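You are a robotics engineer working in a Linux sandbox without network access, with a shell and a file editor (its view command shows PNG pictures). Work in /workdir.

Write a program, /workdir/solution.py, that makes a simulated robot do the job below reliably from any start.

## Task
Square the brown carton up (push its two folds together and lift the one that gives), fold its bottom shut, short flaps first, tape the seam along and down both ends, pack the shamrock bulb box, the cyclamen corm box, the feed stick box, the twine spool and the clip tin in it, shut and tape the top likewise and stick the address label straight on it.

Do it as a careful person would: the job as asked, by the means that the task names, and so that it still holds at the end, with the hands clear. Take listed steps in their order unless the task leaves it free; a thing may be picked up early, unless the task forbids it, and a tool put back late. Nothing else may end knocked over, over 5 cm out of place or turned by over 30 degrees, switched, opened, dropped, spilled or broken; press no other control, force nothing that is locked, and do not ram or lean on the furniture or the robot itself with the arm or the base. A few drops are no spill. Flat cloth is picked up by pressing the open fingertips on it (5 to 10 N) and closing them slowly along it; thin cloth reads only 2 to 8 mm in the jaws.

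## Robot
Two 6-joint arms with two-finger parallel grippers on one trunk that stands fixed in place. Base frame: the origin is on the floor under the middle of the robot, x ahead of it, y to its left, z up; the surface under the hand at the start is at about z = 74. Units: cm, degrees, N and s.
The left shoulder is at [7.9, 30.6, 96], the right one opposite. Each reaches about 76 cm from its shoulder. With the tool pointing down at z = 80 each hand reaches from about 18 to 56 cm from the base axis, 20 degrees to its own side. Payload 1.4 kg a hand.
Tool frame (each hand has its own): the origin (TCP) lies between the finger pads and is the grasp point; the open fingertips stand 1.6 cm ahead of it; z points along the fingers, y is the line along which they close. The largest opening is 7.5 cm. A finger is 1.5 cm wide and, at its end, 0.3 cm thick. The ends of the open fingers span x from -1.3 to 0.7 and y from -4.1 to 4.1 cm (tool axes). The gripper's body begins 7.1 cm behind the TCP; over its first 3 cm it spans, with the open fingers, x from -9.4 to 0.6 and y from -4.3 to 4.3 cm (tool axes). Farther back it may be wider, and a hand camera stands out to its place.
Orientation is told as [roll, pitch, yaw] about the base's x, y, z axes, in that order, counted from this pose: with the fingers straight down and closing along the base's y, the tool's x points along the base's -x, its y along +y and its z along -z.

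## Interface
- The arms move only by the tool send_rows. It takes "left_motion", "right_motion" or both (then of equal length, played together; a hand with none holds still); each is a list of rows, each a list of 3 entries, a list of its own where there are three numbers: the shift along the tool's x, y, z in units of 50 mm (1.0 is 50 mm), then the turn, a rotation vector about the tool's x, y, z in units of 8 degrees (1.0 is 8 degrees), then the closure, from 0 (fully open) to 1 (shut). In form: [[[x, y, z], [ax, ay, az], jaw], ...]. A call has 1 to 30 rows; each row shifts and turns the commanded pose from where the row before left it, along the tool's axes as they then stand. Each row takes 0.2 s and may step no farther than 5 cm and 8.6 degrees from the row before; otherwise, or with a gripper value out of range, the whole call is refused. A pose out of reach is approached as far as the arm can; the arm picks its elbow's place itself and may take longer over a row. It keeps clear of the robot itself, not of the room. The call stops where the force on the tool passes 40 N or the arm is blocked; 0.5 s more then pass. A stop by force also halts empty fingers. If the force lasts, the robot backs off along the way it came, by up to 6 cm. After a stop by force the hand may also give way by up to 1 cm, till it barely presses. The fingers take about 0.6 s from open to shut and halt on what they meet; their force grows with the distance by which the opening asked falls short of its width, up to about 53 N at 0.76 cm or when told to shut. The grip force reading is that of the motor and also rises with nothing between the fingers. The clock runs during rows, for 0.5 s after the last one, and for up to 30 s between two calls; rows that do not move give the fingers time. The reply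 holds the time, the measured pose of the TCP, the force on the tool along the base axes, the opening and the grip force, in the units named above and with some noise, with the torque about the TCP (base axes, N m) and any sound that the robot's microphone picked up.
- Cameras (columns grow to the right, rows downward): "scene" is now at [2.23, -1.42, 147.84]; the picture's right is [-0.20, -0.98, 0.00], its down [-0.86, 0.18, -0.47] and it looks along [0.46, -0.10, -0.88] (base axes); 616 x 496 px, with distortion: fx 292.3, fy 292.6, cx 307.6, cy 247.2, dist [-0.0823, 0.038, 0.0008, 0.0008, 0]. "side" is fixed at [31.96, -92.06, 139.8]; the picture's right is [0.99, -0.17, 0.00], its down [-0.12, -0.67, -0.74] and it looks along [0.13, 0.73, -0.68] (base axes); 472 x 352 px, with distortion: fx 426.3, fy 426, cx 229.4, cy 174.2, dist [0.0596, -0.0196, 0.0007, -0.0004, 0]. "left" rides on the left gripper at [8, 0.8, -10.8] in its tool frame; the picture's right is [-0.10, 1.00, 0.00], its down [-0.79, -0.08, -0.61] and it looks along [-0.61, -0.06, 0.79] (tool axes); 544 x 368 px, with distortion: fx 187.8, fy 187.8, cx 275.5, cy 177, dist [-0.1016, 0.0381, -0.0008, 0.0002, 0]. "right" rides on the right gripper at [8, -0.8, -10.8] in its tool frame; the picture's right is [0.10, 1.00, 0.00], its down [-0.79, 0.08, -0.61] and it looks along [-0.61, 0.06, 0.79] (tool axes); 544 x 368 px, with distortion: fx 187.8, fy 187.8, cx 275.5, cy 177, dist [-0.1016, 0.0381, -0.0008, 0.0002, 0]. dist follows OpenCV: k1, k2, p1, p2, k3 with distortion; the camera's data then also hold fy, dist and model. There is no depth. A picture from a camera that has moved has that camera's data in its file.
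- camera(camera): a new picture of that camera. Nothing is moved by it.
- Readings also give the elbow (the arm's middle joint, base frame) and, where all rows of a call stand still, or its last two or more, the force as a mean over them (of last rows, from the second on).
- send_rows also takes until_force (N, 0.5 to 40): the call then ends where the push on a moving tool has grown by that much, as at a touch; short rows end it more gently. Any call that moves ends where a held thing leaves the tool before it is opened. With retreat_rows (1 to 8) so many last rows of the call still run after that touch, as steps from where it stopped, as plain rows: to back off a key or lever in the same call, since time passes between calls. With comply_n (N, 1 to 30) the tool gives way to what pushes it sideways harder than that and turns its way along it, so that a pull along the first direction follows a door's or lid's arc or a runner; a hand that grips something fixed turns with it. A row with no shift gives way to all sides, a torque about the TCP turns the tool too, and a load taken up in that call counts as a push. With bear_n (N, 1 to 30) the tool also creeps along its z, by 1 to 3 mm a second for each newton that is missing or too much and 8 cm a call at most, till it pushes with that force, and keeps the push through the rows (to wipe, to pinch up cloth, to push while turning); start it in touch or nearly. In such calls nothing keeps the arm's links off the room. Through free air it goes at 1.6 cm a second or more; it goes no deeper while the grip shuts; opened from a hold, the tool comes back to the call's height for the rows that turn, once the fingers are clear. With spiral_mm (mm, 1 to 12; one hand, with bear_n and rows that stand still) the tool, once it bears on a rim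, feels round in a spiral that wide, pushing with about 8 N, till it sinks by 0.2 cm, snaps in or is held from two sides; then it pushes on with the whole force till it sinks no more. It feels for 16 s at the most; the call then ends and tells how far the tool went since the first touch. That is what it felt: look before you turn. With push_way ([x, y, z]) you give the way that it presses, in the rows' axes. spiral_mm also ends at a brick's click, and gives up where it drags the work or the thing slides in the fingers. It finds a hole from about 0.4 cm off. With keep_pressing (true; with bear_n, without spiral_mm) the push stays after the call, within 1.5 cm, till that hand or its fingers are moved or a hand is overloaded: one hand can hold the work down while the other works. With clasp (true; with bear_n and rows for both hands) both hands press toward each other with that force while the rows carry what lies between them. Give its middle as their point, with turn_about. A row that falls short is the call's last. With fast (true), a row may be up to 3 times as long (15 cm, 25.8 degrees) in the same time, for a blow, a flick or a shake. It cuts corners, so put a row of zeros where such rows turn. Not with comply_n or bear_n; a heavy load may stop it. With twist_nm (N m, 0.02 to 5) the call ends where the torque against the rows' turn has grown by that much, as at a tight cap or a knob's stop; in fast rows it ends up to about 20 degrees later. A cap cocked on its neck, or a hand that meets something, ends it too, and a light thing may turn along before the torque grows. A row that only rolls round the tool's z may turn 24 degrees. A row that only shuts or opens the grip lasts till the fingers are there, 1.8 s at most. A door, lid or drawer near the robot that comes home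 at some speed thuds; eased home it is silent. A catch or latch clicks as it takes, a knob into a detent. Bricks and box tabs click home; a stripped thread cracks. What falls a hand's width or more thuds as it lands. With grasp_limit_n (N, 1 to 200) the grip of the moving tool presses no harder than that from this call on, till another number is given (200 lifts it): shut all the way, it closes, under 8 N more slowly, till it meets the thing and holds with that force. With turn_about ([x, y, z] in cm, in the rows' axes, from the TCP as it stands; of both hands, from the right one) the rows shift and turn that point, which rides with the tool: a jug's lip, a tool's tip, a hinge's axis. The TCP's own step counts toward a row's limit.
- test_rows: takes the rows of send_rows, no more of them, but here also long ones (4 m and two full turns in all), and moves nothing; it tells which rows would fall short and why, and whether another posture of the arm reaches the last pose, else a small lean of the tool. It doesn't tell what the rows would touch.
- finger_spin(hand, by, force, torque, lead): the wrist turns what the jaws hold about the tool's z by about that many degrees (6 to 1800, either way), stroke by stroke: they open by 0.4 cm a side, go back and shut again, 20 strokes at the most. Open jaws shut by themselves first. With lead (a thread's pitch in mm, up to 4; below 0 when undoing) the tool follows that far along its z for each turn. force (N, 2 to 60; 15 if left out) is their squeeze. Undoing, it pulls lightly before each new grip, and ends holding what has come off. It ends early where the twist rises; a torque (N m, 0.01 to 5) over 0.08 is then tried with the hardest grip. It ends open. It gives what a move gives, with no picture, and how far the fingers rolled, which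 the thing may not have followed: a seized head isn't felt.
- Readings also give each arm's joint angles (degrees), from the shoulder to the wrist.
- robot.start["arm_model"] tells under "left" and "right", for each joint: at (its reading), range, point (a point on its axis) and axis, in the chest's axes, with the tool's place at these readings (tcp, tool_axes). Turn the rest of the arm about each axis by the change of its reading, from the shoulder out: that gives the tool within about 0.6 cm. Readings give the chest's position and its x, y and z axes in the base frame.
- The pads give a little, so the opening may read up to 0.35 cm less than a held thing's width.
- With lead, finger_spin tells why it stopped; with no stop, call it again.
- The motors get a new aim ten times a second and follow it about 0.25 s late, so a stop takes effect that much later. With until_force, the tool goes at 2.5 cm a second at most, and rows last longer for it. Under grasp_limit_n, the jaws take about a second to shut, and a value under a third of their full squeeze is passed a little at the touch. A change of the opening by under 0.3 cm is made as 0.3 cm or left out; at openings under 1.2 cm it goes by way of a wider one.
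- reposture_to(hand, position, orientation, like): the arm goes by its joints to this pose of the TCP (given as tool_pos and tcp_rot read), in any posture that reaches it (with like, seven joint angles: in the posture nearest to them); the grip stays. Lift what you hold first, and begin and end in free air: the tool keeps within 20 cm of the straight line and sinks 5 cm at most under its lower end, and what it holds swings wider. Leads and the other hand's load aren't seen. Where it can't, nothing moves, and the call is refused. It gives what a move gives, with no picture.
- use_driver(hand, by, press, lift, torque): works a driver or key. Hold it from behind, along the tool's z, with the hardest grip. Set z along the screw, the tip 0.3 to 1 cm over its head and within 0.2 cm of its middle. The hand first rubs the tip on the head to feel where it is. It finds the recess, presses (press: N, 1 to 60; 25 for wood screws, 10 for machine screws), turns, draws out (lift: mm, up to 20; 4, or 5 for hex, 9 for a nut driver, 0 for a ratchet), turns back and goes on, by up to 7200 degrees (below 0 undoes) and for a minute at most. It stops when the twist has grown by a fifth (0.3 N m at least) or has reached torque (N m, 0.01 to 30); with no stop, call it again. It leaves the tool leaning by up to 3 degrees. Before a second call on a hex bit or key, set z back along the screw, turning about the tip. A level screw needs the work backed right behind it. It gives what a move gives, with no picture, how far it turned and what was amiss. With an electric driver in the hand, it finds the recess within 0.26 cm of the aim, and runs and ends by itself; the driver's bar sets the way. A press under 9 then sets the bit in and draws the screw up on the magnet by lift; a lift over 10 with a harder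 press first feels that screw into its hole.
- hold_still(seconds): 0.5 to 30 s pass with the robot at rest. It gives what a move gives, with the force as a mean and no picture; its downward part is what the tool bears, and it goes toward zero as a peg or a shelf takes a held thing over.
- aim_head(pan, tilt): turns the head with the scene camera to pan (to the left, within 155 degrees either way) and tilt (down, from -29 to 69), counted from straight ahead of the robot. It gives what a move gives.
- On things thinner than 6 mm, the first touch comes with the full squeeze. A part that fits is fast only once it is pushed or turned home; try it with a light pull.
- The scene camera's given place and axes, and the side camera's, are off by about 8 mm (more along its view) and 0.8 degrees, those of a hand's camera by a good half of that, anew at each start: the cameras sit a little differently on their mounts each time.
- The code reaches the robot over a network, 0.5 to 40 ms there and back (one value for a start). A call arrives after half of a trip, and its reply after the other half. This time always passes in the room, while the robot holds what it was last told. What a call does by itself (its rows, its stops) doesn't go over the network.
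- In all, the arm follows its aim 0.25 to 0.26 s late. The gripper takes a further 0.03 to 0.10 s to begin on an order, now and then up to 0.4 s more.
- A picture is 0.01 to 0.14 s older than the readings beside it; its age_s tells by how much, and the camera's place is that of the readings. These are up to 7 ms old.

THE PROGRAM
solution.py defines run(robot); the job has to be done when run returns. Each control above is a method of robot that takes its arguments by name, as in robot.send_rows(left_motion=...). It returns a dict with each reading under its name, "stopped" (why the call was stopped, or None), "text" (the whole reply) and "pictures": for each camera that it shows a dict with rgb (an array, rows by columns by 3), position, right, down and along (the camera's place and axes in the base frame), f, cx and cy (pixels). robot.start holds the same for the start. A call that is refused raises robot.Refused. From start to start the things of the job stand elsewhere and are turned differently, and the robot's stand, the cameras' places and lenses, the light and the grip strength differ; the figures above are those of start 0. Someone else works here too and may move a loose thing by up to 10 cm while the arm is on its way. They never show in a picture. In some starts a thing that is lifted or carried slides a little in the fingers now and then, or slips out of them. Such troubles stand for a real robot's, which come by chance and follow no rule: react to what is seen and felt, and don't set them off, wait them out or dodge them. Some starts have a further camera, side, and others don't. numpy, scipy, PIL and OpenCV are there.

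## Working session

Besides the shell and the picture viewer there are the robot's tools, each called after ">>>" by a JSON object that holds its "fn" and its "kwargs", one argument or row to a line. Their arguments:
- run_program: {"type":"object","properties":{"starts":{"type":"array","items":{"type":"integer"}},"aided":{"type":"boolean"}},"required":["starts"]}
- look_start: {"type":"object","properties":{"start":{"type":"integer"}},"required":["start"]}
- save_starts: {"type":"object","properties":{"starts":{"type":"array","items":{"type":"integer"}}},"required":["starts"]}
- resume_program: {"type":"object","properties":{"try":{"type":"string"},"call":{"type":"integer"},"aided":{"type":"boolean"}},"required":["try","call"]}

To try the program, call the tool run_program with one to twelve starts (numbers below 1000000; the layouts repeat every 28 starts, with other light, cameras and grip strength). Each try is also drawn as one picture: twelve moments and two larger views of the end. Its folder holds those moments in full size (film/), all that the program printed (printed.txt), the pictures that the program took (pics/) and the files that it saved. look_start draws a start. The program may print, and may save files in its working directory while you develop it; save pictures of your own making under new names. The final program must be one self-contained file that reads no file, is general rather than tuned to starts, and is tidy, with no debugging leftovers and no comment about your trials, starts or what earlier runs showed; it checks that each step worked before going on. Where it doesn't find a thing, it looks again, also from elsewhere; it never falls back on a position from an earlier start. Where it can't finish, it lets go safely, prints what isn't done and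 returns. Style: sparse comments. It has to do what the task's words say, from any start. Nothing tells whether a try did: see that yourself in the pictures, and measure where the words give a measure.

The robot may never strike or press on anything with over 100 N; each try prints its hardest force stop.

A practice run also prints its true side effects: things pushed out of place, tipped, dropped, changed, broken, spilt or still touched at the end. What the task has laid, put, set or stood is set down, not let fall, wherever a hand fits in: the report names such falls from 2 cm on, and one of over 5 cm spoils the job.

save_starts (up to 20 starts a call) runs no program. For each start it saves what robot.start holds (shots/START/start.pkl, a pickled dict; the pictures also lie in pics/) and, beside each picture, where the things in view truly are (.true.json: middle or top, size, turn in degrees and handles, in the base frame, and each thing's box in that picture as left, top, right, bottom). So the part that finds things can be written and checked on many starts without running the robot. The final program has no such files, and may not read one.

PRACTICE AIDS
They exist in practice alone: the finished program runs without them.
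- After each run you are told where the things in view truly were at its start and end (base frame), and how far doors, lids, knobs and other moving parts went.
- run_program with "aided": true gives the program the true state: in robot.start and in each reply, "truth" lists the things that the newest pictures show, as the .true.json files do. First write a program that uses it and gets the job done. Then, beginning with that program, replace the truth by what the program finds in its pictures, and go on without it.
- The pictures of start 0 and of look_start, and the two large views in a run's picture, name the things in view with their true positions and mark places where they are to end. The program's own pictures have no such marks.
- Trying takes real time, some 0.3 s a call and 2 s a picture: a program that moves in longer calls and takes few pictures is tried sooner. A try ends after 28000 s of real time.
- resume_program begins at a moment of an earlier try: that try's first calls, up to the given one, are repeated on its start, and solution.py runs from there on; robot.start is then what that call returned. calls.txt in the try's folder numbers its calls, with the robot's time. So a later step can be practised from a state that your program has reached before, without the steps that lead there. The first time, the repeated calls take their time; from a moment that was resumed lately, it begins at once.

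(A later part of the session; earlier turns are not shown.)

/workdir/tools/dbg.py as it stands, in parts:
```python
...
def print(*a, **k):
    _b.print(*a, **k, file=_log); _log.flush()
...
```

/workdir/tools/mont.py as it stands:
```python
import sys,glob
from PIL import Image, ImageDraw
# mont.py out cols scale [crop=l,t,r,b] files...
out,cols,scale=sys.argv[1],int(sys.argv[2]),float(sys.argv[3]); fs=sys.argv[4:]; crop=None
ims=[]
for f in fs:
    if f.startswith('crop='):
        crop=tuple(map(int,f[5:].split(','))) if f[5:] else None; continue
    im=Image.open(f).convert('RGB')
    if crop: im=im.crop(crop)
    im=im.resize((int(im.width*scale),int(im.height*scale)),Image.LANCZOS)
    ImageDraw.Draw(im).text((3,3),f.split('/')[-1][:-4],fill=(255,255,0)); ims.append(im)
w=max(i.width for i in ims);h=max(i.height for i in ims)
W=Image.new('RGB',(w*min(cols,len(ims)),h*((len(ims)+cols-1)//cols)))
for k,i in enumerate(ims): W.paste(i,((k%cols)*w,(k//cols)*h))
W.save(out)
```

```bash
cd /workdir && cat tools/dbg.py tools/devcal.py tools/vis.py; for e in 22 23 24 25 26 27 28 29 30 31 32 33; do echo "=== e$e"; cat exp/e$e.py; done
```

```text
# ---- debugging helpers (development only)
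import time as _time
np.set_printoptions(precision=2, suppress=True, linewidth=200)
_SKIP = ("_tool_pos","_tcp_rot","_ft_force","_torque","_opening","_gripper_force","_joint angles","_elbow","chest ","head pan","clock","joints allow","mean force","stops so far")
def extra(r):
    return " | ".join(l for l in r["text"].split("\n") if not any(s in l for s in _SKIP))
def show(rig, tag, hands=HANDS):
    r = rig.last
    for h in hands:
        p, R = rig.pose(h)
        print(f"#{Proxy.me.n} {tag} {h[0]} p{p.round(1)} e{(p-rig.goal[h][0]).round(1)} rpy{to_rpy(R).round(0)} er{rotvec(R@rig.goal[h][1].T).round(1)} F{rig.force(h).round(1)} m{margin(h,*rig.reading(h)):.0f} o{rig.opening(h)}")
    e = extra(r)
    if e or r["stopped"]: print("     >>", r["stopped"], e[:400])
def truth(rig, key="carton", full=False):
    out=[]
    for t in Proxy.me.newest.get("truth", []):
        if key in t["name"]:
            n=t["name"].replace("brown carton","C")
            if full: print("   ", t)
            elif "now" in t: out.append(f"{n.replace(' bottom flap','-B').replace(' top flap','-T')}={t['now']:.0f}")
            else: out.append(f"{n}@{t.get('centre',t.get('top'))} y{t.get('yaw')} t{t.get('tilt')}")
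    if out: print("     T:", "; ".join(out))
import builtins as _b
_log = open("log.txt", "w")
def print(*a, **k):
    _b.print(*a, **k, file=_log); _log.flush()
import pickle as _pk, traceback as _tb
class Proxy:
    """Records replies; on a resume, hands the recorded ones back first."""
    def __init__(self, robot, source=None, upto=0):
        self.robot, self.n, self.old, self.upto = robot, 0, [], upto
        self.out = open("rec.pkl", "wb"); self.source=source
        if source:
            with open(source + "/rec.pkl", "rb") as f:
                for _ in range(upto + 1): self.old.append(_pk.load(f))
            self.Refused = robot.Refused if robot else Exception
            self.start = self.unpack(self.old[0][2]); _pk.dump(self.old[0], self.out)
        else:
            self.Refused = robot.Refused
            self.start = robot.start; _pk.dump(("start", {}, self.pack(robot.start)), self.out)
        Proxy.me = self; self.newest = self.start
    def pack(self, r):
        r = dict(r); r["pictures"] = {k: dict(v, rgb=cv2.imencode(".png", np.ascontiguousarray(v["rgb"]))[1]) for k, v in r.get("pictures", {}).items()}
        return r
    def unpack(self, r):
        r = dict(r); r["pictures"] = {k: dict(v, rgb=cv2.imdecode(v["rgb"], 1)) for k, v in r["pictures"].items()}
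        return r
    def __getattr__(self, name):
        def call(**k):
            if self.n < self.upto:
                self.n += 1
                rec = self.old[self.n]
                if rec[0] != name: raise RuntimeError(f"replay differs at {self.n}: {rec[0]} vs {name}")
                for key in k:
                    if key.endswith("motion"):
                        a, b = ([r[0] + r[1] + [r[2]] for r in d.get(key, [])] for d in (k, rec[1]))
                        if np.shape(a) != np.shape(b) or np.abs(np.sum(a, 0) - np.sum(b, 0)).max() > 0.03: print("!! replay rows differ at", self.n)
                _pk.dump(rec, self.out)
                if self.n == self.upto: print("======== live from", self.n)
                self.newest = self.unpack(rec[2]); return self.newest
            if self.robot is None: raise SystemExit("end of record")
            r = getattr(self.robot, name)(**k)
            self.n += 1
            _pk.dump((name, k, self.pack(r)), self.out); self.out.flush()
            self.newest = r
            return r
        return call

def devcal(rig,start):
    for h in HANDS: rig.arms[h].errors=np.array(DEVCAL[f"{start}{h}"]); rig.sync(h)
def T(name):
    for t in Proxy.me.newest.get("truth", []):
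        if t["name"]==name: return t

CAM_AT=vec(8,0,-10.8); CAM_WAY=unit(vec(-.2,0,.98))
def observe(room,hand,eye,target):
    best=None
    for a in range(0,360,10):
        d=unit(target-eye); C=aim(d,turn(d,a)@np.cross(d,Z+vec(.01,0,0))); R=C@aim(CAM_WAY,X).T; p=eye-R@CAM_AT
        m=min(room.rig.arms[hand].reach(p,R),25,room.gap(hand,p,R)*4)
        if best is None or m>best[0]: best=(m,p,R)
    print('observe',best[0]); room.travel(hand,*best[1:])
def room4(rig):
    room=Room(rig)
    room.boxes['table']=Box((65,-15,70),np.eye(3),(70,120,8))
    room.boxes['feeder']=Box((61,14,77.8),np.eye(3),(15,12,7.6))
    room.boxes['poster']=Box((80,-20,90),np.eye(3),(16,50,34))
    room.boxes['items']=Box((53,27,76),np.eye(3),(38,32,4))
    return room
def report(room,hand,poses,tag=''):
    print(tag,hand,f'cost {room.cost:.1f} margins',[round(room.rig.arms[hand].reach(p,R)) for p,R in poses],'z',poses[0][1][:,2],poses[-1][1][:,2],'x',poses[0][1][:,0],poses[-1][1][:,0])
def poses_of(poses,jaw=None,pushes=None,point=vec(0,0,1.6)):
    return [(p,R,jaw,None if pushes is None else (pushes[i],point)) for i,(p,R) in enumerate(poses)]
def true_carton(guess):
    obs=[];a=guess.shear;fl=guess.flaps.copy();W=('front','right','back','left')
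    for t in Proxy.me.newest.get("truth", []):
        w=t['name'].split()
        if t['name']=='brown carton': obs.append((None,0,t['centre']))
        elif 'carton' in w and w[-1]=='wall':
            obs.append((None,W.index(w[2]),t['centre'])); a=180-t['now'] if w[2]=='back' else t['now']
        elif 'carton' in w and w[-1]=='flap':
            e=int(w[3]=='top'); fl[e,W.index(w[2])]=t['now']; obs.append((e,W.index(w[2]),t['pivot']))
    def make(x): return Carton(guess.middle+x[:3],from_rotvec(x[3:6])@guess.axes,a,fl)
    def f(x):
        c=make(x); return np.r_[np.concatenate([(c.wall(i)[0] if e is None else c.flap(e,i)[0])-p for e,i,p in obs]),x*.002]
    r=least_squares(f,np.zeros(6)); c=make(r.x)
    print(f"     carton {c.middle.round(1)} moved{r.x[:3].round(1)} turned{r.x[3:].round(0)} shear {a:.0f} flaps {fl.round().astype(int).tolist()} ({len(obs)} parts, res {np.abs(r.fun).max():.1f})")
    return c

TABLES={0:(30,-95),4:(30,-75),12:(35,-90)}
def room_true(rig,start):
    room=Room(rig); x,y=TABLES[start]; tr={t['name']:t for t in rig.robot.start['truth']}
    room.boxes['table']=Box((x+35,y+60,70),np.eye(3),(70,120,8))
    room.boxes['poster']=Box((x+50,y+55,90),np.eye(3),(16,60,34))
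    for k,t in tr.items():
        if k.endswith(('box','spool','tin')): room.boxes['item '+k]=Box(t['centre'],turn(Z,t['yaw']),t['size'])
    t=tr['address label']; A=turn(Z,t['yaw']); room.boxes['feeder']=Box(vec(*t['centre'][:2],77.8)+A[:,1]*2,A,(12,15,7.6))
    return room

def checkpoint(rig,room,**more):
    _pk.dump(dict(n=Proxy.me.n,goal=rig.goal,cmd=rig.cmd,errors={h:rig.arms[h].errors for h in HANDS},loads={h:rig.arms[h].loads for h in HANDS},head=rig.head_error,held=room.held,
        boxes={k:(b.middle,b.axes,b.half*2) for k,b in room.boxes.items()},more={k:(vars(v) if isinstance(v,Carton) else v) for k,v in more.items()}),open(f'state{Proxy.me.n}.pkl','wb'))
    print('checkpoint',Proxy.me.n)
def restore(robot):
    """Skips the recorded calls and takes the state saved at that call."""
    px=Proxy.me; d=_pk.load(open(f'{px.source}/state{px.upto}.pkl','rb')); rig=Rig(robot)
    for rec in px.old[1:]:
        _pk.dump(rec,px.out)
        if rec[0]!='camera': rig.last=px.unpack(rec[2])
    px.n=px.upto; px.newest=px.unpack(px.old[-1][2]); print("======== live from",px.n)
    rig.goal,rig.cmd,rig.head_error=d['goal'],d['cmd'],d['head']; room=Room(rig); room.held=d['held']
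    for h in HANDS: rig.arms[h].errors,rig.arms[h].loads=d['errors'][h],d['loads'][h]
    room.boxes={k:Box(*v) for k,v in d['boxes'].items()}
    return rig,room,{k:(Carton(**v) if isinstance(v,dict) and 'shear' in v else v) for k,v in d['more'].items()}

def observe_any(room,hand,eyes,target,extra=()):
    best=None
    for eye in eyes:
      for tilt in (vec(-.2,0,.98),vec(.1,0,1),vec(-.2,.4,.9),vec(-.2,-.4,.9)):
        for a in range(0,360,20):
            d=unit(target-eye); C=aim(d,turn(d,a)@np.cross(d,Z+vec(.01,0,0))); R=C@aim(tilt,X).T; p=eye-R@CAM_AT
            m=min(room.rig.arms[hand].reach(p,R),20)
            if m>6: m=min(m,room.gap(hand,p,R,0,extra=extra)*4)
            if best is None or m>best[0]+.5: best=(m,p,R,eye)
    print('observe',best[0],best[3]); room.travel(hand,*best[1:3],jaw=1,extra=extra)
DEVCAL={'0left': [0.74, -0.14, -0.08, 0.13, -1.18, 4.66, -0.1, -0.38, -0.66, 0.1, -0.16, 0.04, 0.49, 0.04, -0.48], '0right': [-0.24, -0.09, -0.05, 3.21, 1.09, 4.21, 1.4, -0.38, -0.34, -0.04, -0.31, 0.0, 0.4, 0.1, -0.29], '4left': [-1.22, -0.39, 0.07, 1.1, 3.86, -0.97, 0.28, -0.12, -0.31, -0.18, -0.82, -0.04, -0.33, 0.07, -0.45], '4right': [-0.16, -0.09, -0.21, -0.3, 0.35, 1.21, -0.42, -0.2, -0.02, -0.04, -0.39, -0.05, 0.31, 0.21, -0.36], '12left': [-0.15, 0.29, 0.38, 1.8, 0.25, -2.92, 0.84, 0.2, -0.23, 0.31, -0.22, 0.02, -0.13, -0.16, 0.46], '12right': [-0.46, 0.0, -0.1, -2.02, 1.99, -1.82, -0.99, -0.22, 0.06, -0.08, -0.42, 0.06, 0.33, -0.37, -0.92]}
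import json,sys,glob,pickle
import numpy as np, cv2
from PIL import Image, ImageDraw
for _f in sorted(glob.glob('/workdir/src/*.py')): exec(open(_f).read())
np.set_printoptions(precision=2,suppress=True,linewidth=200)
def load(f):
    d=json.load(open(f[:-4]+'.json')); d['rgb']=np.array(Image.open(f).convert('RGB')); return Camera(d)
def tri(obs):
    A=np.zeros((3,3));b=np.zeros(3)
    for c,px in obs:
        d=unit(c.rays(np.array(px,float))); M=np.eye(3)-np.outer(d,d); A+=M;b+=M@c.pos
    p=np.linalg.solve(A,b)
    return p,[np.round(c.project(p)-px,1) for c,px in obs]
def ortho(c,o,ex,ey,w,h,res=0.1):
    u,v=np.meshgrid(np.arange(0,w,res),np.arange(0,h,res))
    px=c.project(o+u[...,None]*ex+v[...,None]*ey).astype(np.float32)
    return cv2.remap(c.rgb,px[...,0],px[...,1],cv2.INTER_CUBIC)
def records(run):
    out=[]
    with open(sorted(glob.glob(f'/workdir/runs/{run}*'))[0]+'/rec.pkl','rb') as f:
        while True:
            try: out.append(pickle.load(f))
            except EOFError: break
    return out
def cam_of(rec,name=None):
    P=rec[2]['pictures']; d=dict(P[name] if name else list(P.values())[0]); d['rgb']=cv2.imdecode(d['rgb'],1); return Camera(d)
def thing(rec,name):
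    for t in rec[2].get('truth',[]):
        if t['name']==name: return t
def pose_of(rec,h): return np.array(rec[2][h+'_tool_pos']),rpy(*rec[2][h+'_tcp_rot'])
def replay(run):
    """rig + cameras of a recorded run (no calibration applied)"""
    rs=records(run)
    class FR: start=dict(rs[0][2])
    rig=Rig(FR()); cams=[]
    for i,r in enumerate(rs[1:],1):
        if r[0]=='camera':
            name=r[1]['camera']; c=cam_of(r); c.name,c.given,c.truth,c.n=name,(c.pos,c.R),{t['name']:t for t in r[2].get('truth',[])},i
            if name in HANDS: c.reading,c.opening=rig.reading(name),rig.opening(name)
            cams.append(c)
        elif 'left_tool_pos' in r[2]: rig.last=r[2]
    return rig,cams
def draw(cam,solids,im=None,col=(255,255,0),pts=None):
    im=cam.rgb.copy() if im is None else im
    for p in outline(cam,solids,.5)[1]: im[int(p[1]+.5),int(p[0]+.5)]=col
    if pts is not None:
        for p in pts: im[int(p[1]+.5),int(p[0]+.5)]=(255,0,0)
    return im
def save(ims,cols,scale=1,f='a'):
    ims=[cv2.resize(i,None,fx=scale,fy=scale,interpolation=cv2.INTER_AREA if scale<1 else cv2.INTER_NEAREST) for i in ims]; h=max(i.shape[0] for i in ims); w=max(i.shape[1] for i in ims)
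    ims=[np.pad(i,((0,h-i.shape[0]),(0,w-i.shape[1]),(0,0))) for i in ims]; ims+=[0*ims[0]]*(-len(ims)%cols)
    Image.fromarray(np.vstack([np.hstack(ims[i:i+cols]) for i in range(0,len(ims),cols)])).save(f'/workdir/v/{f}.png')
def calibrated(run):
    rig,cams=replay(run); sc=cams[0]; tb=find_table(sc); fl=find_flat(sc)
    use=[sc]+[c for c in cams if c.name=='left'][:6]+[c for c in cams if c.name=='right'][:6]
    tb,fl,left=calibrate(rig,[sc],tb,fl,(8,4,3))
    if len(use)>1: tb,fl,left=calibrate(rig,use,tb,fl,(30,20,10,5,3))
    for c in cams: rig.place(c)
    return rig,cams,tb,fl
sys.path.insert(0,'/workdir/tools'); from layouts import layout
def true_flat(n):
    t=layout(n)['brown carton inside']; true=vec(*t['top'][:2],0)+heading(t['yaw']+90)*4.5; true[2]=t['yaw']; return true
def shot(n):
    class FR: start=pickle.load(open(f'/workdir/shots/{n}/start.pkl','rb'))
    rig=Rig(FR()); c=Camera(FR.start['pictures']['scene']); c.name,c.given='scene',(c.pos,c.R)
    tb=find_table(c); fl=true_flat(n); tb,fl,_=calibrate(rig,[c],tb,fl,(10,6,4,3)); return rig,c,tb,fl
def to_seen(n,fl,p):
    t=true_flat(n); return turn(Z,fl[2]-t[2])@(vec(*p)-vec(*t[:2],0))+vec(*fl[:2],0)
def fit_truth(truth,guess):
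    obs=[];a=guess.shear;fl=guess.flaps.copy();W=('front','right','back','left')
    for t in truth.values():
        w=t['name'].split()
        if t['name']=='brown carton': obs.append((None,0,t['centre']))
        elif 'carton' in w and w[-1]=='wall':
            obs.append((None,W.index(w[2]),t['centre'])); a=180-t['now'] if w[2]=='back' else t['now']
        elif 'carton' in w and w[-1]=='flap':
            e=int(w[3]=='top'); fl[e,W.index(w[2])]=t['now']; obs.append((e,W.index(w[2]),t['pivot']))
    if len(obs)<3: return None
    def make(x): return Carton(guess.middle+x[:3],from_rotvec(x[3:6])@guess.axes,a,fl)
    def f(x):
        c=make(x); return np.r_[np.concatenate([(c.wall(i)[0] if e is None else c.flap(e,i)[0])-p for e,i,p in obs]),x*.002]
    return make(least_squares(f,np.zeros(6)).x)
=== e22
def heading(a): return vec(cos(a),sin(a),0)
def run(robot):
    rig=Rig(robot); devcal(rig,4); room=room_true(rig,4); H=Taper(rig,room)
    room.boxes['gun']=Box((53,-48,77),turn(Z,10),(26,13,6))
    t=T('brown carton'); flat=lying_carton(t['centre'],heading(t['yaw']),2)
    rig.head(-10,52)
    c=H.square(flat,8)
    rig.wait(2); rig.look('scene'); c=true_carton(c)
    c=H.tip_over(c,(44,-19),heading(-56),-90,(-2.5,-1.5))
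    rig.wait(2); rig.look('scene'); c=true_carton(c); checkpoint(rig,room,c=c)
    c=H.fold_short(c,130); rig.look('scene'); c=true_carton(c); checkpoint(rig,room,c=c)
    c=H.fold_long(c); rig.look('scene'); c=true_carton(c); checkpoint(rig,room,c=c)
    c=H.press_long(c); rig.look('scene'); H.carton=c=true_carton(c); checkpoint(rig,room,c=c)
=== e23
def heading(a): return vec(cos(a),sin(a),0)
def run(robot):
    rig,room,d=restore(robot); c=d['c']; H=Taper(rig,room)
    c=H.press_long(c); rig.look('scene'); c=true_carton(c)
    c=H.tip_over(c,(44,-20),heading(-56),0,(0,0))
    rig.look('scene'); H.carton=c=true_carton(c); checkpoint(rig,room,c=c)
    room.travel('left',vec(34,14,103),rpy(0,-50,-50),extra=c.panels())
    H.take_gun((vec(50.4,-49.1,76.9),turn(Z,10)),CARRY_GRIP)
    G=turn(Z,-112); gun=(vec(43,-48,76.9)-G@CARRY_GRIP[0]*vec(1,1,0),G)
    H.lay_gun(gun,CARRY_GRIP); H.take_gun(gun,WORK_GRIP)
    ex,ey,top=c.frame()
    room.travel('right',*gripping(gun_at(top+ex*17-Z*5.5,-ex,12),WORK_GRIP),extra=c.panels())
    rig.look('scene'); c=true_carton(c); truth(rig,'gun'); checkpoint(rig,room,c=c)
=== e24
def run(robot):
    rig,room,d=restore(robot); c=d['c']; H=Taper(rig,room); H.carton=c
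    ex,ey,top=c.frame(); PT=(ROLLER-WORK_GRIP[0])@WORK_GRIP[1]
    def go(steps,Lf=None,step=.6):
        H.must({'right':H.gun_path(c,steps),**({} if Lf is None else {'left':[(None,None,None,(-Z*13+ex*Lf,TIP))]})},step=step,spin=3)
    def pics(tag):
        rig.wait(.5); show(rig,tag); rig.look('scene'); true_carton(c)
        p,R=rig.pose('right'); r=p+R@PT-top; print('     roller',round(r@ex,1),round(r@ey,1),round(r[2],1))
    hold=H.hold_seam(c,-8,12)
    go([(13.6,-5.5,12,0,0)],0); go([(13.5,-5.5,12,-6,0),(13.5,-1.5,12,-6,2)],5); pics('up')
    go([(13.5,0,12,-3,2),(13.2,2.0,10,0,1),(11.8,2.0,8,0,0),(11.5,1.3,6,0,0)],1); pics('on')
    go([(11.5,1.3,6,0,-6),(0,1.3,0,-2,-6)],2); pics('mid')
    shut=c.folded({0:90,2:90,1:90,3:90})
    H.must({'left':[(None,None,None,NO_PUSH),(hold[-1][0]+Z*4-ex*2,)]},step=1)
    end=[(-6,1.3,-15,0,-6),(-10.5,1.3,-35,0,-6),(-12.2,1.3,-45,0,-4),(-13.5,1.6,-50,0,0),(-14.8,.5,-54,0,0),(-14.8,-1.8,-55,0,0),(-13.5,-1.8,-55,0,0),(-13.5,-1.8,-55,6,0),(-13.5,-6,-55,6,-1)]
    H.hold_aside(shut,H.gun_path(c,[end[0],end[1],end[4],end[8]])); pics('aside'); checkpoint(rig,room,c=shut)
    go(end[:3]); pics('edge'); go(end[3:7]); go(end[7:8],-4); pics('wall'); go(end[8:],-4); pics('down'); checkpoint(rig,room,c=shut)
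    go([(-13.5,-6,-42,5,0),(-14,-6,-28,4,0)],-3); pics('cut')
    go([(-14.2,-6,-28,0,0),(-18,-5,-28,0,0),(-19,4,-28,0,0)],0); pics('away')
    H.must({'left':[(None,None,None,NO_PUSH),(rig.goal['left'][0]+Z*4,)]},step=1)
    room.travel('right',*gripping(gun_at(top+ex*17+Z*4-ey*8,-ex,0),WORK_GRIP),extra=shut.panels())
    observe_any(room,'left',[top-ex*a+Z*b+ey*t for a in (26,30) for b in (6,10) for t in (0,-4)],top-ex*12-Z*2,shut.panels())
    rig.look('left'); pics('end'); checkpoint(rig,room,c=shut)
=== e25
def heading(a): return vec(cos(a),sin(a),0)
def run(robot):
    rig,room,d=restore(robot); c=d['c']; H=Taper(rig,room); H.carton=c
    G=turn(Z,-112); gun=(vec(43,-48,76.9)-G@CARRY_GRIP[0]*vec(1,1,0),G)
    H.lay_gun(gun,WORK_GRIP); truth(rig,'gun'); rig.look('scene'); c=true_carton(c)
    up=np.sign((c.axes@turn(X,ROLL))[2,1])
    c=H.tip_over(c,(44,-18),heading(-78),ROLL,(up*2.7,0))
    rig.look('scene'); c=true_carton(c)
    c=H.tip_over(c,(41,-18),heading(-80),ROLL,(up*2.7,2.3))
    rig.look('scene'); c=true_carton(c); checkpoint(rig,room,c=c)
ROLL=90
=== e26
def run(robot):
    rig,room,d=restore(robot); c=d['c']; H=Packer(rig,room); H.carton=c
    items=[]
    for k in list(room.boxes):
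        if k.startswith('item '):
            b=room.boxes[k[5:]]=room.boxes.pop(k); items.append(Item(k[5:],b.middle,bearing(b.axes[:,0]),b.half*2))
    c=H.pack(items,c)
    H.rest('right',c); rig.look('scene'); c=true_carton(c); checkpoint(rig,room,c=c)
=== e27
def run(robot):
    rig,room,d=restore(robot); c=d['c']; H=Packer(rig,room); H.carton=c
    for k in list(room.boxes):
        if k.endswith(('box','spool','tin','gun')): del room.boxes[k]
    gun=(vec(41.9,-54,76.9),turn(Z,-128)); room.boxes.update(gun_boxes(gun))
    c=H.fold_short(c,126); rig.look('scene'); c=true_carton(c)
    c=H.fold_long(c); rig.look('scene'); c=true_carton(c); checkpoint(rig,room,c=c)
    c=H.tip_over(c,(44,-20),heading(-56),0,(0,0.3),0)
    rig.look('scene'); H.carton=c=true_carton(c); checkpoint(rig,room,c=c)
    c=H.hold_shut(c); show(rig,'hold'); rig.look('scene'); H.carton=c=true_carton(c)
    H.take_gun(gun,WORK_GRIP)
    H.tape(c)
    G=turn(Z,-112); gun=(vec(43,-48,76.9)-G@CARRY_GRIP[0]*vec(1,1,0),G)
    H.lay_gun(gun,WORK_GRIP); H.rest('right',c); H.rest('left',c); rig.look('scene'); c=true_carton(c); truth(rig,'gun'); checkpoint(rig,room,c=c)
=== e28
def run(robot):
    rig,room,d=restore(robot); c=d['c']; H=Packer(rig,room); H.carton=c
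    gun=(vec(41.9,-54,76.9),turn(Z,-128))
    c=H.hold_shut(c); rig.look('scene'); H.carton=c=true_carton(c)
    H.take_gun(gun,WORK_GRIP)
    ex,ey,top=c.frame(); PT=(ROLLER-WORK_GRIP[0])@WORK_GRIP[1]
    def go(steps,Lf=None,step=.6,pic=False):
        H.must({'right':H.gun_path(c,steps),**({} if Lf is None else {'left':[(None,None,None,(-Z*13+ex*Lf,TIP))]})},step=step,spin=3)
        p,R=rig.pose('right'); r=p+R@PT-top; print(Proxy.me.n,'roller',np.array([ex,ey,Z])@r,'F',np.array([ex,ey,Z])@rig.force('right'),rig.last.get('heard'))
        if pic: rig.look('side')
    room.travel("right", *H.gun_path(c, [(17, -6.5, 12, 0, 0)])[0][:2], extra=c.panels(), wanted=2); checkpoint(rig,room,c=c)
    go([(13.6,-6.5,12,0,0)],0,pic=1)
    for z in (-6.5,-5.7,-5,-4,-3,-1.5): go([(13.5,z,12,-6,0)],5)
    go([(13.5,0,12,-3,2),(13.4,2.5,10,0,1)],1,pic=1); go([(9,2.5,6,0,0)],1,pic=1); go([(9,1.3,6,0,0),(9,1.3,6,0,-6)],1); go([(1,1.3,0,-1,-6)],1,pic=1)
    checkpoint(rig,room,c=c)
=== e29
def run(robot):
    rig,room,d=restore(robot); c=d['c']; H=Packer(rig,room); H.carton=c
    ex,ey,top=c.frame()
    H.tape(c); rig.look('side')
    G=turn(Z,-112); gun=(vec(43,-48,76.9)-G@CARRY_GRIP[0]*vec(1,1,0),G)
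    H.lay_gun(gun,WORK_GRIP); H.rest('right',c); rig.look('scene'); c=true_carton(c); truth(rig,'gun')
    observe_any(room,'left',[top-ex*a+Z*b+ey*t for a in (26,30) for b in (6,10) for t in (0,-4)],top-ex*12-Z*2,c.panels())
    rig.look('left'); H.rest('left',c); rig.look('scene'); rig.look('side'); checkpoint(rig,room,c=c)
=== e30
def run(robot):
    rig,room,d=restore(robot); c=d['c']; H=Packer(rig,room); H.carton=c
    ex,ey,top=c.frame()
    room.travel('right',vec(25,-55,100),rpy(0,-25,-30),extra=c.panels())
    way=X; edge=vec(59-5.7,14,81.5); dip=12
    Rs=[aim(way*cos(dip)-Z*sin(dip),cross(Z,way)*sg) for sg in (1,-1)]
    print([rig.arms['left'].reach(edge,R) for R in Rs])
    R=max(Rs,key=lambda R:rig.arms['left'].reach(edge,R)); p=edge+way*1.8-R@TIP
    room.travel('left',p-way*5,R,0.55,extra=c.panels(),wanted=2)
    def pics(tag):
        show(rig,tag,['left']); rig.look('scene'); print('    ',T('address label')); rig.look('side'); rig.look('left')
    pics('before')
    H.must({'left':[(p,),()]},step=1); H.must({'left':[(p,R,1)]},grasp_limit_n=200); pics('pinch')
    checkpoint(rig,room,c=c)
    H.must({'left':[(p-way*3+Z*.3,)]},step=.5); pics('3')
    H.must({'left':[(p-way*10+Z*1.5,)]},step=.6); pics('10')
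    H.must({'left':[(p-way*10+Z*14,)]},step=1); rig.wait(1); pics('up')
    checkpoint(rig,room,c=c)
=== e31
def run(robot):
    rig,room,d=restore(robot); c=d['c']; H=Packer(rig,room); H.carton=c
    ex,ey,top=c.frame(); line=top-ey*4.5
    def pics(tag,cams=('side',)):
        show(rig,tag); rig.look('scene'); t=T('address label'); print('    ',t and (np.array([ex,ey,Z])@(t['centre']-top),t['yaw'],t['tilt'],t['foot_top_z'])); true_carton(c)
        for k in cams: rig.look(k)
    def L(s,z,dip):
        R=aim(ex*cos(dip)-Z*sin(dip),cross(Z,ex)); return line+ex*s+Z*z-R@TIP,R
    poses=[L(-2,9,25),L(-2,5.6,25)]+[L(5.7-9.5*cos(a),9.5*sin(a)+.2,25) for a in (28,20,12,6,2)]
    print([round(rig.arms['left'].reach(*p)) for p in poses],[round(room.gap('left',*p,0,extra=c.panels()),1) for p in poses])
    room.travel('left',*poses[0],extra=c.panels())
    pics('above'); H.must({'left':poses[1:2]},step=.6); pics('touch'); H.must({'left':poses[2:4]},step=.5); pics('20'); H.must({'left':poses[4:]},step=.5); pics('down',('side','left'))
    checkpoint(rig,room,c=c)
    p,R=poses[-1]
    H.must({'left':[(p,R,.9)]}); pics('open')
    H.must({'left':[(p-ex*4,)]},step=.4); pics('back'); H.must({'left':[(p-ex*12+Z*4,)]},step=1); pics('away',('side','left'))
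    checkpoint(rig,room,c=c)
=== e32
def run(robot):
    rig,room,d=restore(robot); c=d['c']; H=Packer(rig,room); H.carton=c
    ex,ey,top=c.frame(); line=top-ey*4.2
    def pics(tag,cams=('side',)):
        show(rig,tag); rig.look('scene'); t=T('address label'); print('    ',t and (np.array([ex,ey,Z])@(t['centre']-top),t['yaw'],t['tilt'],t['foot_top_z'])); true_carton(c)
        for k in cams: rig.look(k)
    tips=[line+ex*s for s in (3,5.3,0,-5.3)]
    right=room.stroke('right',tips,[aim(-ex*sin(a)-Z*cos(a),Z*sg) for a in (35,20) for sg in (1,-1)],[c.panels()]*4,opening=3.5,stiff=(20,.5,20),other=())
    report(room,'right',right)
    right=pressed(right,jaw_for(3.5),-Z*7)
    H.approach('right',right[0],Z*4+ex*2,c,1.5)
    H.must({'right':[right[0][:3],right[0],()]},step=.8); pics('press')
    p,R=rig.goal['left'][:2]
    H.must({'left':[(p,R,.9)]}); H.must({'left':[(p-ex*4,),(p-ex*7+Z*3,)]},step=.5); pics('back')
    R=aim(ex*cos(40)-Z*sin(40),ey); p=top-ex*10+ey*4.5-R@TIP
    H.must({'left':[(p+Z*3,R,1),(p,),(p,R,1,(-Z*12,TIP))]},step=1)
    H.must({'right':right[1:2]},step=.4); pics('end')
    H.must({'right':right[2:]},step=.4); pics('wiped')
    H.must({'right':[right[-1][:3]+(NO_PUSH,),(right[-1][0]+Z*5+ex*5,)],'left':[(p,R,1,NO_PUSH),(p+Z*4-ex*3,)]},step=1); pics('away')
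    checkpoint(rig,room,c=c)
=== e33
SWEEP={'left':[(-10,40,60,65,35,-80),(20,20,130,-45,-70,-75),(30,35,90,75,-50,-65),(30,20,90,75,-45,80),(-5,30,90,65,40,65),(-15,30,110,-35,65,65)],
'right':[(-25,20,95,75,40,-85),(30,0,125,55,-65,-105),(30,35,90,75,-50,-65),(25,0,130,65,-65,40),(15,-25,120,45,40,65),(-25,5,125,65,45,100)]}
ASIDE={'left':(vec(20,54,102),rpy(0,-15,55)),'right':(vec(17,-58,101),rpy(0,-15,-65))}
def run(robot):
    rig=Rig(robot); room=Room(rig)
    room.boxes['zone']=Box((70,0,70),np.eye(3),(106,200,28)); room.boxes['poster']=Box((80,-20,90),np.eye(3),(46,120,26))
    rig.head(-15,52)
    for h in HANDS: room.travel(h,*ASIDE[h])
    rig.look('scene'); t=T('brown carton'); mid=vec(*t['centre'])+heading(t['yaw'])*8.5
    tr={t['name']:t for t in Proxy.me.newest['truth']}
    for h in HANDS:
        for q in SWEEP[h]:
            q=vec(*q); q[0]+=bearing(mid-shoulder(h)); room.travel(h,*chain(h,q)[2:]); rig.wait(.5); rig.look(h)
        if h=='left':
            for k in ('shamrock bulb box','twine spool'):
                p=vec(*tr[k]['centre']); a=bearing(p-shoulder(h)); p=p-heading(a)*max(np.linalg.norm((p-shoulder(h))[:2])-48,0); p[2]=88
                room.travel(h,p,rpy(0,-25,a),skip=('zone',)); rig.look(h)
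        else:
            g=tr['red tape gun']; p,R=gripping((vec(*g['centre']),turn(Z,g['yaw'])),CARRY_GRIP); print(g,margin(h,p,R))
            room.travel(h,p+Z*11-R[:,2]*3,R,skip=('zone','poster')); rig.look(h)
        room.travel(h,*ASIDE[h],skip=('poster',))
```

```bash
cd /workdir; cat tools/last.sh tools/zoom.py tools/sc.sh tools/dry.py
```

```text
#!/bin/bash
cd /workdir; d=$(ls -d runs/* | tail -1); echo $d; awk '/======== live/{n=NR} {a[NR]=$0} END{for(i=n+1;i<=NR;i++)print a[i]}' $d/log.txt | sed 's/C [a-z]*-[BT]=-\?0\(; \|$\)//g; s/C inside@[^;]*;//; s/C back wall=[0-9]*;\?//'
"""zoom.py cam x,y,z half_cm lastN cols px [run]: upright views of a 3D spot -> v/a.png"""
import sys,glob,json,numpy as np,cv2
cam,pt,half,n,cols,px=sys.argv[1],np.array(eval(sys.argv[2]),float),float(sys.argv[3]),int(sys.argv[4]),int(sys.argv[5]),int(sys.argv[6])
run=sorted(glob.glob('/workdir/runs/'+(sys.argv[7] if len(sys.argv)>7 else '')+'*'))[-1]
tiles=[]
for f in sorted(glob.glob(f'{run}/pics/*_{cam}.png'))[-n:]:
    j=json.load(open(f[:-4]+'.json')); j=j.get('camera',j) if not 'position' in j else j
    pos=np.array(j['position']); R=np.column_stack([j['right'],j['down'],j['along']])
    d=pt-pos; d/=np.linalg.norm(d); r=np.cross(d,[0,0,1.]); r/=np.linalg.norm(r); dn=np.cross(d,r)
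    u=np.linspace(-half,half,px); P=pt+u[None,:,None]*r+u[:,None,None]*dn
    K=np.array([[j['f'],0,j['cx']],[0,j.get('fy',j['f']),j['cy']],[0,0,1]])
    uv=cv2.projectPoints(((P-pos)@R).reshape(-1,3),np.zeros(3),np.zeros(3),K,np.array(j.get('dist',[0]*5),float))[0].reshape(px,px,2).astype('f4')
    t=cv2.remap(cv2.imread(f),uv,None,cv2.INTER_CUBIC); cv2.putText(t,f.split('/')[-1][:3],(2,12),0,.4,(0,255,255)); tiles.append(t)
tiles+=[0*tiles[0]]*(-len(tiles)%cols)
cv2.imwrite('/workdir/v/a.png',np.vstack([np.hstack(tiles[i:i+cols]) for i in range(0,len(tiles),cols)]))
#!/bin/bash
# sc.sh cols scale crop [cam] [last n]
cd /workdir; R=$(ls -d runs/* | tail -1)/pics; python3 tools/mont.py v/a.png $1 $2 crop=$3 $(ls $R/*${4:-scene}.png | grep -v /000_ | tail -${5:-99})
"""Runs solution.py with an ideal fake robot (no physics) to catch planning errors."""
import sys,os,runpy,pickle,numpy as np,time
os.makedirs('/tmp/dry',exist_ok=True); os.chdir('/tmp/dry')
G=runpy.run_path('/workdir/solution.py'); g=G['run'].__globals__; g['DRY']=True
class Fake:
    Refused=RuntimeError
    def __init__(s,start): s.start=start; s.pose=None
    def state(s):
        rig=g['Rig'].me
        r=dict(rig.last); r.update(stopped=None,text='',pictures=s.start['pictures']); return r
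    def send_rows(s,**k):
        r=s.state(); rig=g['Rig'].me
        for h in g['HANDS']:
            if h+'_motion' in k:
                p,R=s.at.get(h) or rig.cmd[h]; p=p.copy(); low=99
                for d,w,j in k[h+'_motion']:
                    p=p+R@np.array(d)*5; R=R@g['from_rotvec'](np.array(w)*8); low=min(low,g['margin'](h,p,R))
                if low<4: g['print'](f'!! {h} margin {low:.0f} at',p.round(1),g['solve_arm'](h,p,R)[0].round())
                s.at[h]=(p,R); r[h+'_tool_pos']=p; r[h+'_tcp_rot']=g['to_rpy'](R); r[h+'_opening']=max(7.5*(1-j),s.hold.get(h,0))
        return r
    at={}; hold={}
    def camera(s,camera): return dict(pictures=s.start['pictures'],truth=[],text='')
    def hold_still(s,seconds): return s.state()
    def aim_head(s,pan,tilt): return s.state()
old=g['Rig'].__init__
def init(self,robot): old(self,robot); g['Rig'].me=self
g['Rig'].__init__=init
g['show']=lambda *a,**k:None; g['true_carton']=lambda c:c
n=sys.argv[1] if len(sys.argv)>1 else '4'
start=pickle.load(open(f'/workdir/shots/{n}/start.pkl','rb'))
sys.path.insert(0,'/workdir/tools'); from layouts import layout
start['truth']=list(layout(n).values())
t=time.time(); G['run'](Fake(start)); print(''.join(l[:200].rstrip()+'\n' for l in open('log.txt') if not l.startswith('    ') ),f'{time.time()-t:.0f}s')
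```

```bash
cd /workdir && cat tools/layouts.py tools/drawlay.py tools/tables.py; cat /tmp/s1.py; ls v | head -30; ls shots | wc -l
```

```text
import json,glob,numpy as np
def layout(n):
    d={}
    for f in sorted(glob.glob(f'/workdir/shots/{n}/pics/*.true.json')):
        j=json.load(open(f))
        for t in (j if isinstance(j,list) else j.get('things',j)):
            d.setdefault(t['name'],t)
    return d
import sys,pickle; sys.path.insert(0,'tools')
from layouts import *
import cv2
W=np.full((4*250,7*200,3),255,np.uint8)
for n in range(28):
    d=layout(n)
    c=d['brown carton inside']; a=np.radians(c['yaw']); ex=np.array([np.cos(a),np.sin(a)]); ey=np.array([-ex[1],ex[0]]); o=np.array(c['top'][:2])+4.5*ey
    def px(p): return (int((n%7)*200+ (45-p[1])*1.6), int((n//7)*250+(110-p[0])*1.6))
    def rect(o,ex,l,r,w,col):
        ey=np.array([-ex[1],ex[0]])
        cv2.polylines(W,[np.array([px(o+ex*s+ey*t) for s,t in((l,-w),(r,-w),(r,w),(l,w))])],True,col,1)
    rect(o,ex,-12,29,13.7,(0,90,160))
    s=f"{n:2d} C{o.round(0)} {c['yaw']:.0f} "
    for k,col in(('shamrock bulb box',(0,160,0)),('cyclamen corm box',(200,0,200)),('feed stick box',(255,0,0)),('twine spool',(0,120,200)),('clip tin',(0,200,200)),('address label',(0,0,0)),('red tape gun',(0,0,255))):
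        t=d.get(k)
        if t:
            b=np.radians(t['yaw']); e=np.array([np.cos(b),np.sin(b)]); q=np.array(t['centre'][:2])
            rect(q,e,-t['size'][0]/2,t['size'][0]/2,t['size'][1]/2,col)
            if k in('address label',): s+=f" lab({(q-o)@ex:.0f},{(q-o)@ey:.0f})"
    for y in(30,-30): cv2.circle(W,px((6,y)),3,(0,0,0),-1); cv2.ellipse(W,px((6,y)),(85,85),0,215,325,(180,180,180),1)
    cv2.putText(W,str(n),((n%7)*200+5,(n//7)*250+50),0,.6,(0,0,0),1)
    print(s,end=' | ')
cv2.imwrite('v/lay.png',np.vstack([W[i*250+30:i*250+175] for i in range(4)]))
exec(open('tools/vis.py').read()); sys.path.insert(0,'tools')
from layouts import *
out={}
for n in range(28):
    c=load(f'shots/{n}/pics/000_scene.png'); im=np.log(cv2.GaussianBlur(c.rgb.astype(np.float32),(0,0),1)+4)
    g=((im[...,1]-im[...,0]>.12)&(im[...,1]-im[...,2]>.1)).astype(np.uint8)
    g=cv2.morphologyEx(g,cv2.MORPH_OPEN,np.ones((5,5)))
    k,lab,st,_=cv2.connectedComponentsWithStats(g); big=[i for i in range(1,k) if st[i,4]>1200]
    v,u=np.nonzero(np.isin(lab,big)); P=c.on_plane(np.c_[u,v],74.)
    f=np.percentile(P[:,0],.5); l=np.percentile(P[:,1],99.7)
    d=layout(n); L=d['address label']; b=np.radians(L['yaw']); e=np.array([np.cos(b),np.sin(b)]); e2=np.array([-e[1],e[0]]); q=np.array(L['centre'][:2])
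    cs=np.array([q+e*s+e2*t for s in(-6,6) for t in(-3.3,8.5)]+[q+e*s-e2*5.7 for s in(-3.8,3.8)])
    print(f"{n:2d} front {f:.0f} left {l:.0f} feeder x {cs[:,0].min():.0f} y {cs[:,1].min():.0f}..{cs[:,1].max():.0f} gap {cs[:,0].min()-f:.0f}",end=' | ' if n%2==0 else '\n')
c=load('runs/010_start4/pics/006_scene.png'); s=load('runs/010_start4/pics/007_side.png')
for z in(70,80,85,89): print(z,c.on_plane(np.array([[160,395],[445,357]]),float(z)).round(0).tolist(), s.on_plane(np.array([[100,102],[98,170]]),float(z)).round(0).tolist())
exec(open('/workdir/tools/vis.py').read()); import time
ims=[]
jobs=[(n,'run') for n in (1,2,9,13,20,23)]+[(n,'shot') for n in range(28) if n not in (1,2,9,13,20,23)]
for n,kind in jobs:
    if kind=='run': rig,cams,tb,fl=calibrated(f'057_start{n}'); c=cams[0]
    else: rig,c,tb,fl=shot(n)
    t0=time.time(); L=layout(n); off=~covered(c,[Box((tb[0]+35,tb[1]-60,TABLE+2),np.eye(3),(70,120,4)).corners()])|covered(c,flat_carton(fl),2)
    po=find_poster(c,tb); S=[]
    if po is not None: off|=covered(c,[poster_box(po).corners()]); S.append([poster_box(po).corners()])
    fe=find_feeder(c,vec(tb[0]+30,tb[1]-30,0),25,off); out=[]
    if fe is not None:
        t=L['address label']; out.append('F%+.1f,%+.1f,%+.0f'%(*(fe[:2]-to_seen(n,fl,t['centre'])[:2]),fe[2]-t['yaw']-90-fl[2]+true_flat(n)[2])); off|=covered(c,feeder_shape(fe)); S.append(feeder_shape(fe))
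    else: out.append('F none')
    for k in ITEMS:
        it=find_item(c,k,vec(tb[0]+30,tb[1]-25),36,off); t=L[k]
        if it is None: out.append(k[:2]+' none'); continue
        out.append(k[:2]+'%+.1f,%+.1f'%tuple((it.middle-to_seen(n,fl,t['centre']))[:2])+('' if it.round else ',%+.0f'%wrap(it.yaw-t['yaw']-fl[2]+true_flat(n)[2],180))); S.append(item_shape(it.size)([*it.middle[:2],it.yaw]))
    if kind=='run':
        g=find_gun(c,vec(tb[0]+25,tb[1]-95,0),25,off); out.append(f'gun {g}')
        if n in (9,13,23): out.append(str(g[:2]-to_seen(n,fl,{9:(50.1,-54.7,0),13:(50.4,-69.1,0),23:(49.2,-52.8,0)}[n])[:2]))
        im=draw(c,gun_shape(g))
        for s in S: draw(c,s,im)
        ims.append(im[70:350,60:560])
    print(n,' '.join(out),'P',None if po is None else (po-vec(*tb,0)).round(),f'{time.time()-t0:.0f}s')
save(ims[:4],2)
a.png
b.png
c.png
lay.png
m.png
m0.png
m1.png
right.png
scene.png
side.png
28
```

```bash
cd /workdir && python3 tools/drawlay.py && python3 - <<'E'
import cv2
im=cv2.imread('/workdir/v/lay.png'); print(im.shape)
E
```

```text
 0 C[ 42. -27.] -89  lab(-22,21) |  1 C[ 46. -10.] -107  lab(-29,-0) |  2 C[ 52. -22.] -97  lab(-22,13) |  3 C[ 52. -16.] -88  lab(-19,14) |  4 C[50. -6.] -90  lab(-20,10) |  5 C[50. -6.] -90  lab(-20,10) |  6 C[ 35. -27.] -71  lab(-16,29) |  7 C[ 54. -16.] -90  lab(-20,10) |  8 C[ 48. -16.] -67  lab(-18,20) |  9 C[ 37. -19.] -73  lab(-22,24) | 10 C[ 46. -24.] -115  lab(-24,-2) | 11 C[ 47. -20.] -79  lab(-27,11) | 12 C[ 49. -25.] -89  lab(-29,14) | 13 C[ 55. -28.] -100  lab(-23,0) | 14 C[50. -6.] -90  lab(-20,10) | 15 C[ 52. -14.] -112  lab(-24,-3) | 16 C[ 44. -16.] -90  lab(-20,10) | 17 C[ 37. -25.] -65  lab(-15,27) | 18 C[ 54. -18.] -76  lab(-21,14) | 19 C[ 50. -15.] -109  lab(-26,6) | 20 C[ 44. -32.] -67  lab(-19,20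) | 21 C[ 54. -17.] -111  lab(-24,-2) | 22 C[ 44. -22.] -90  lab(-20,10) | 23 C[40. -8.] -71  lab(-15,23) | 24 C[ 40. -21.] -92  lab(-24,11) | 25 C[ 50. -24.] -70  lab(-26,16) | 26 C[ 44. -12.] -90  lab(-20,10) | 27 C[ 50. -14.] -89  lab(-18,11) | (580, 1400, 3)
```

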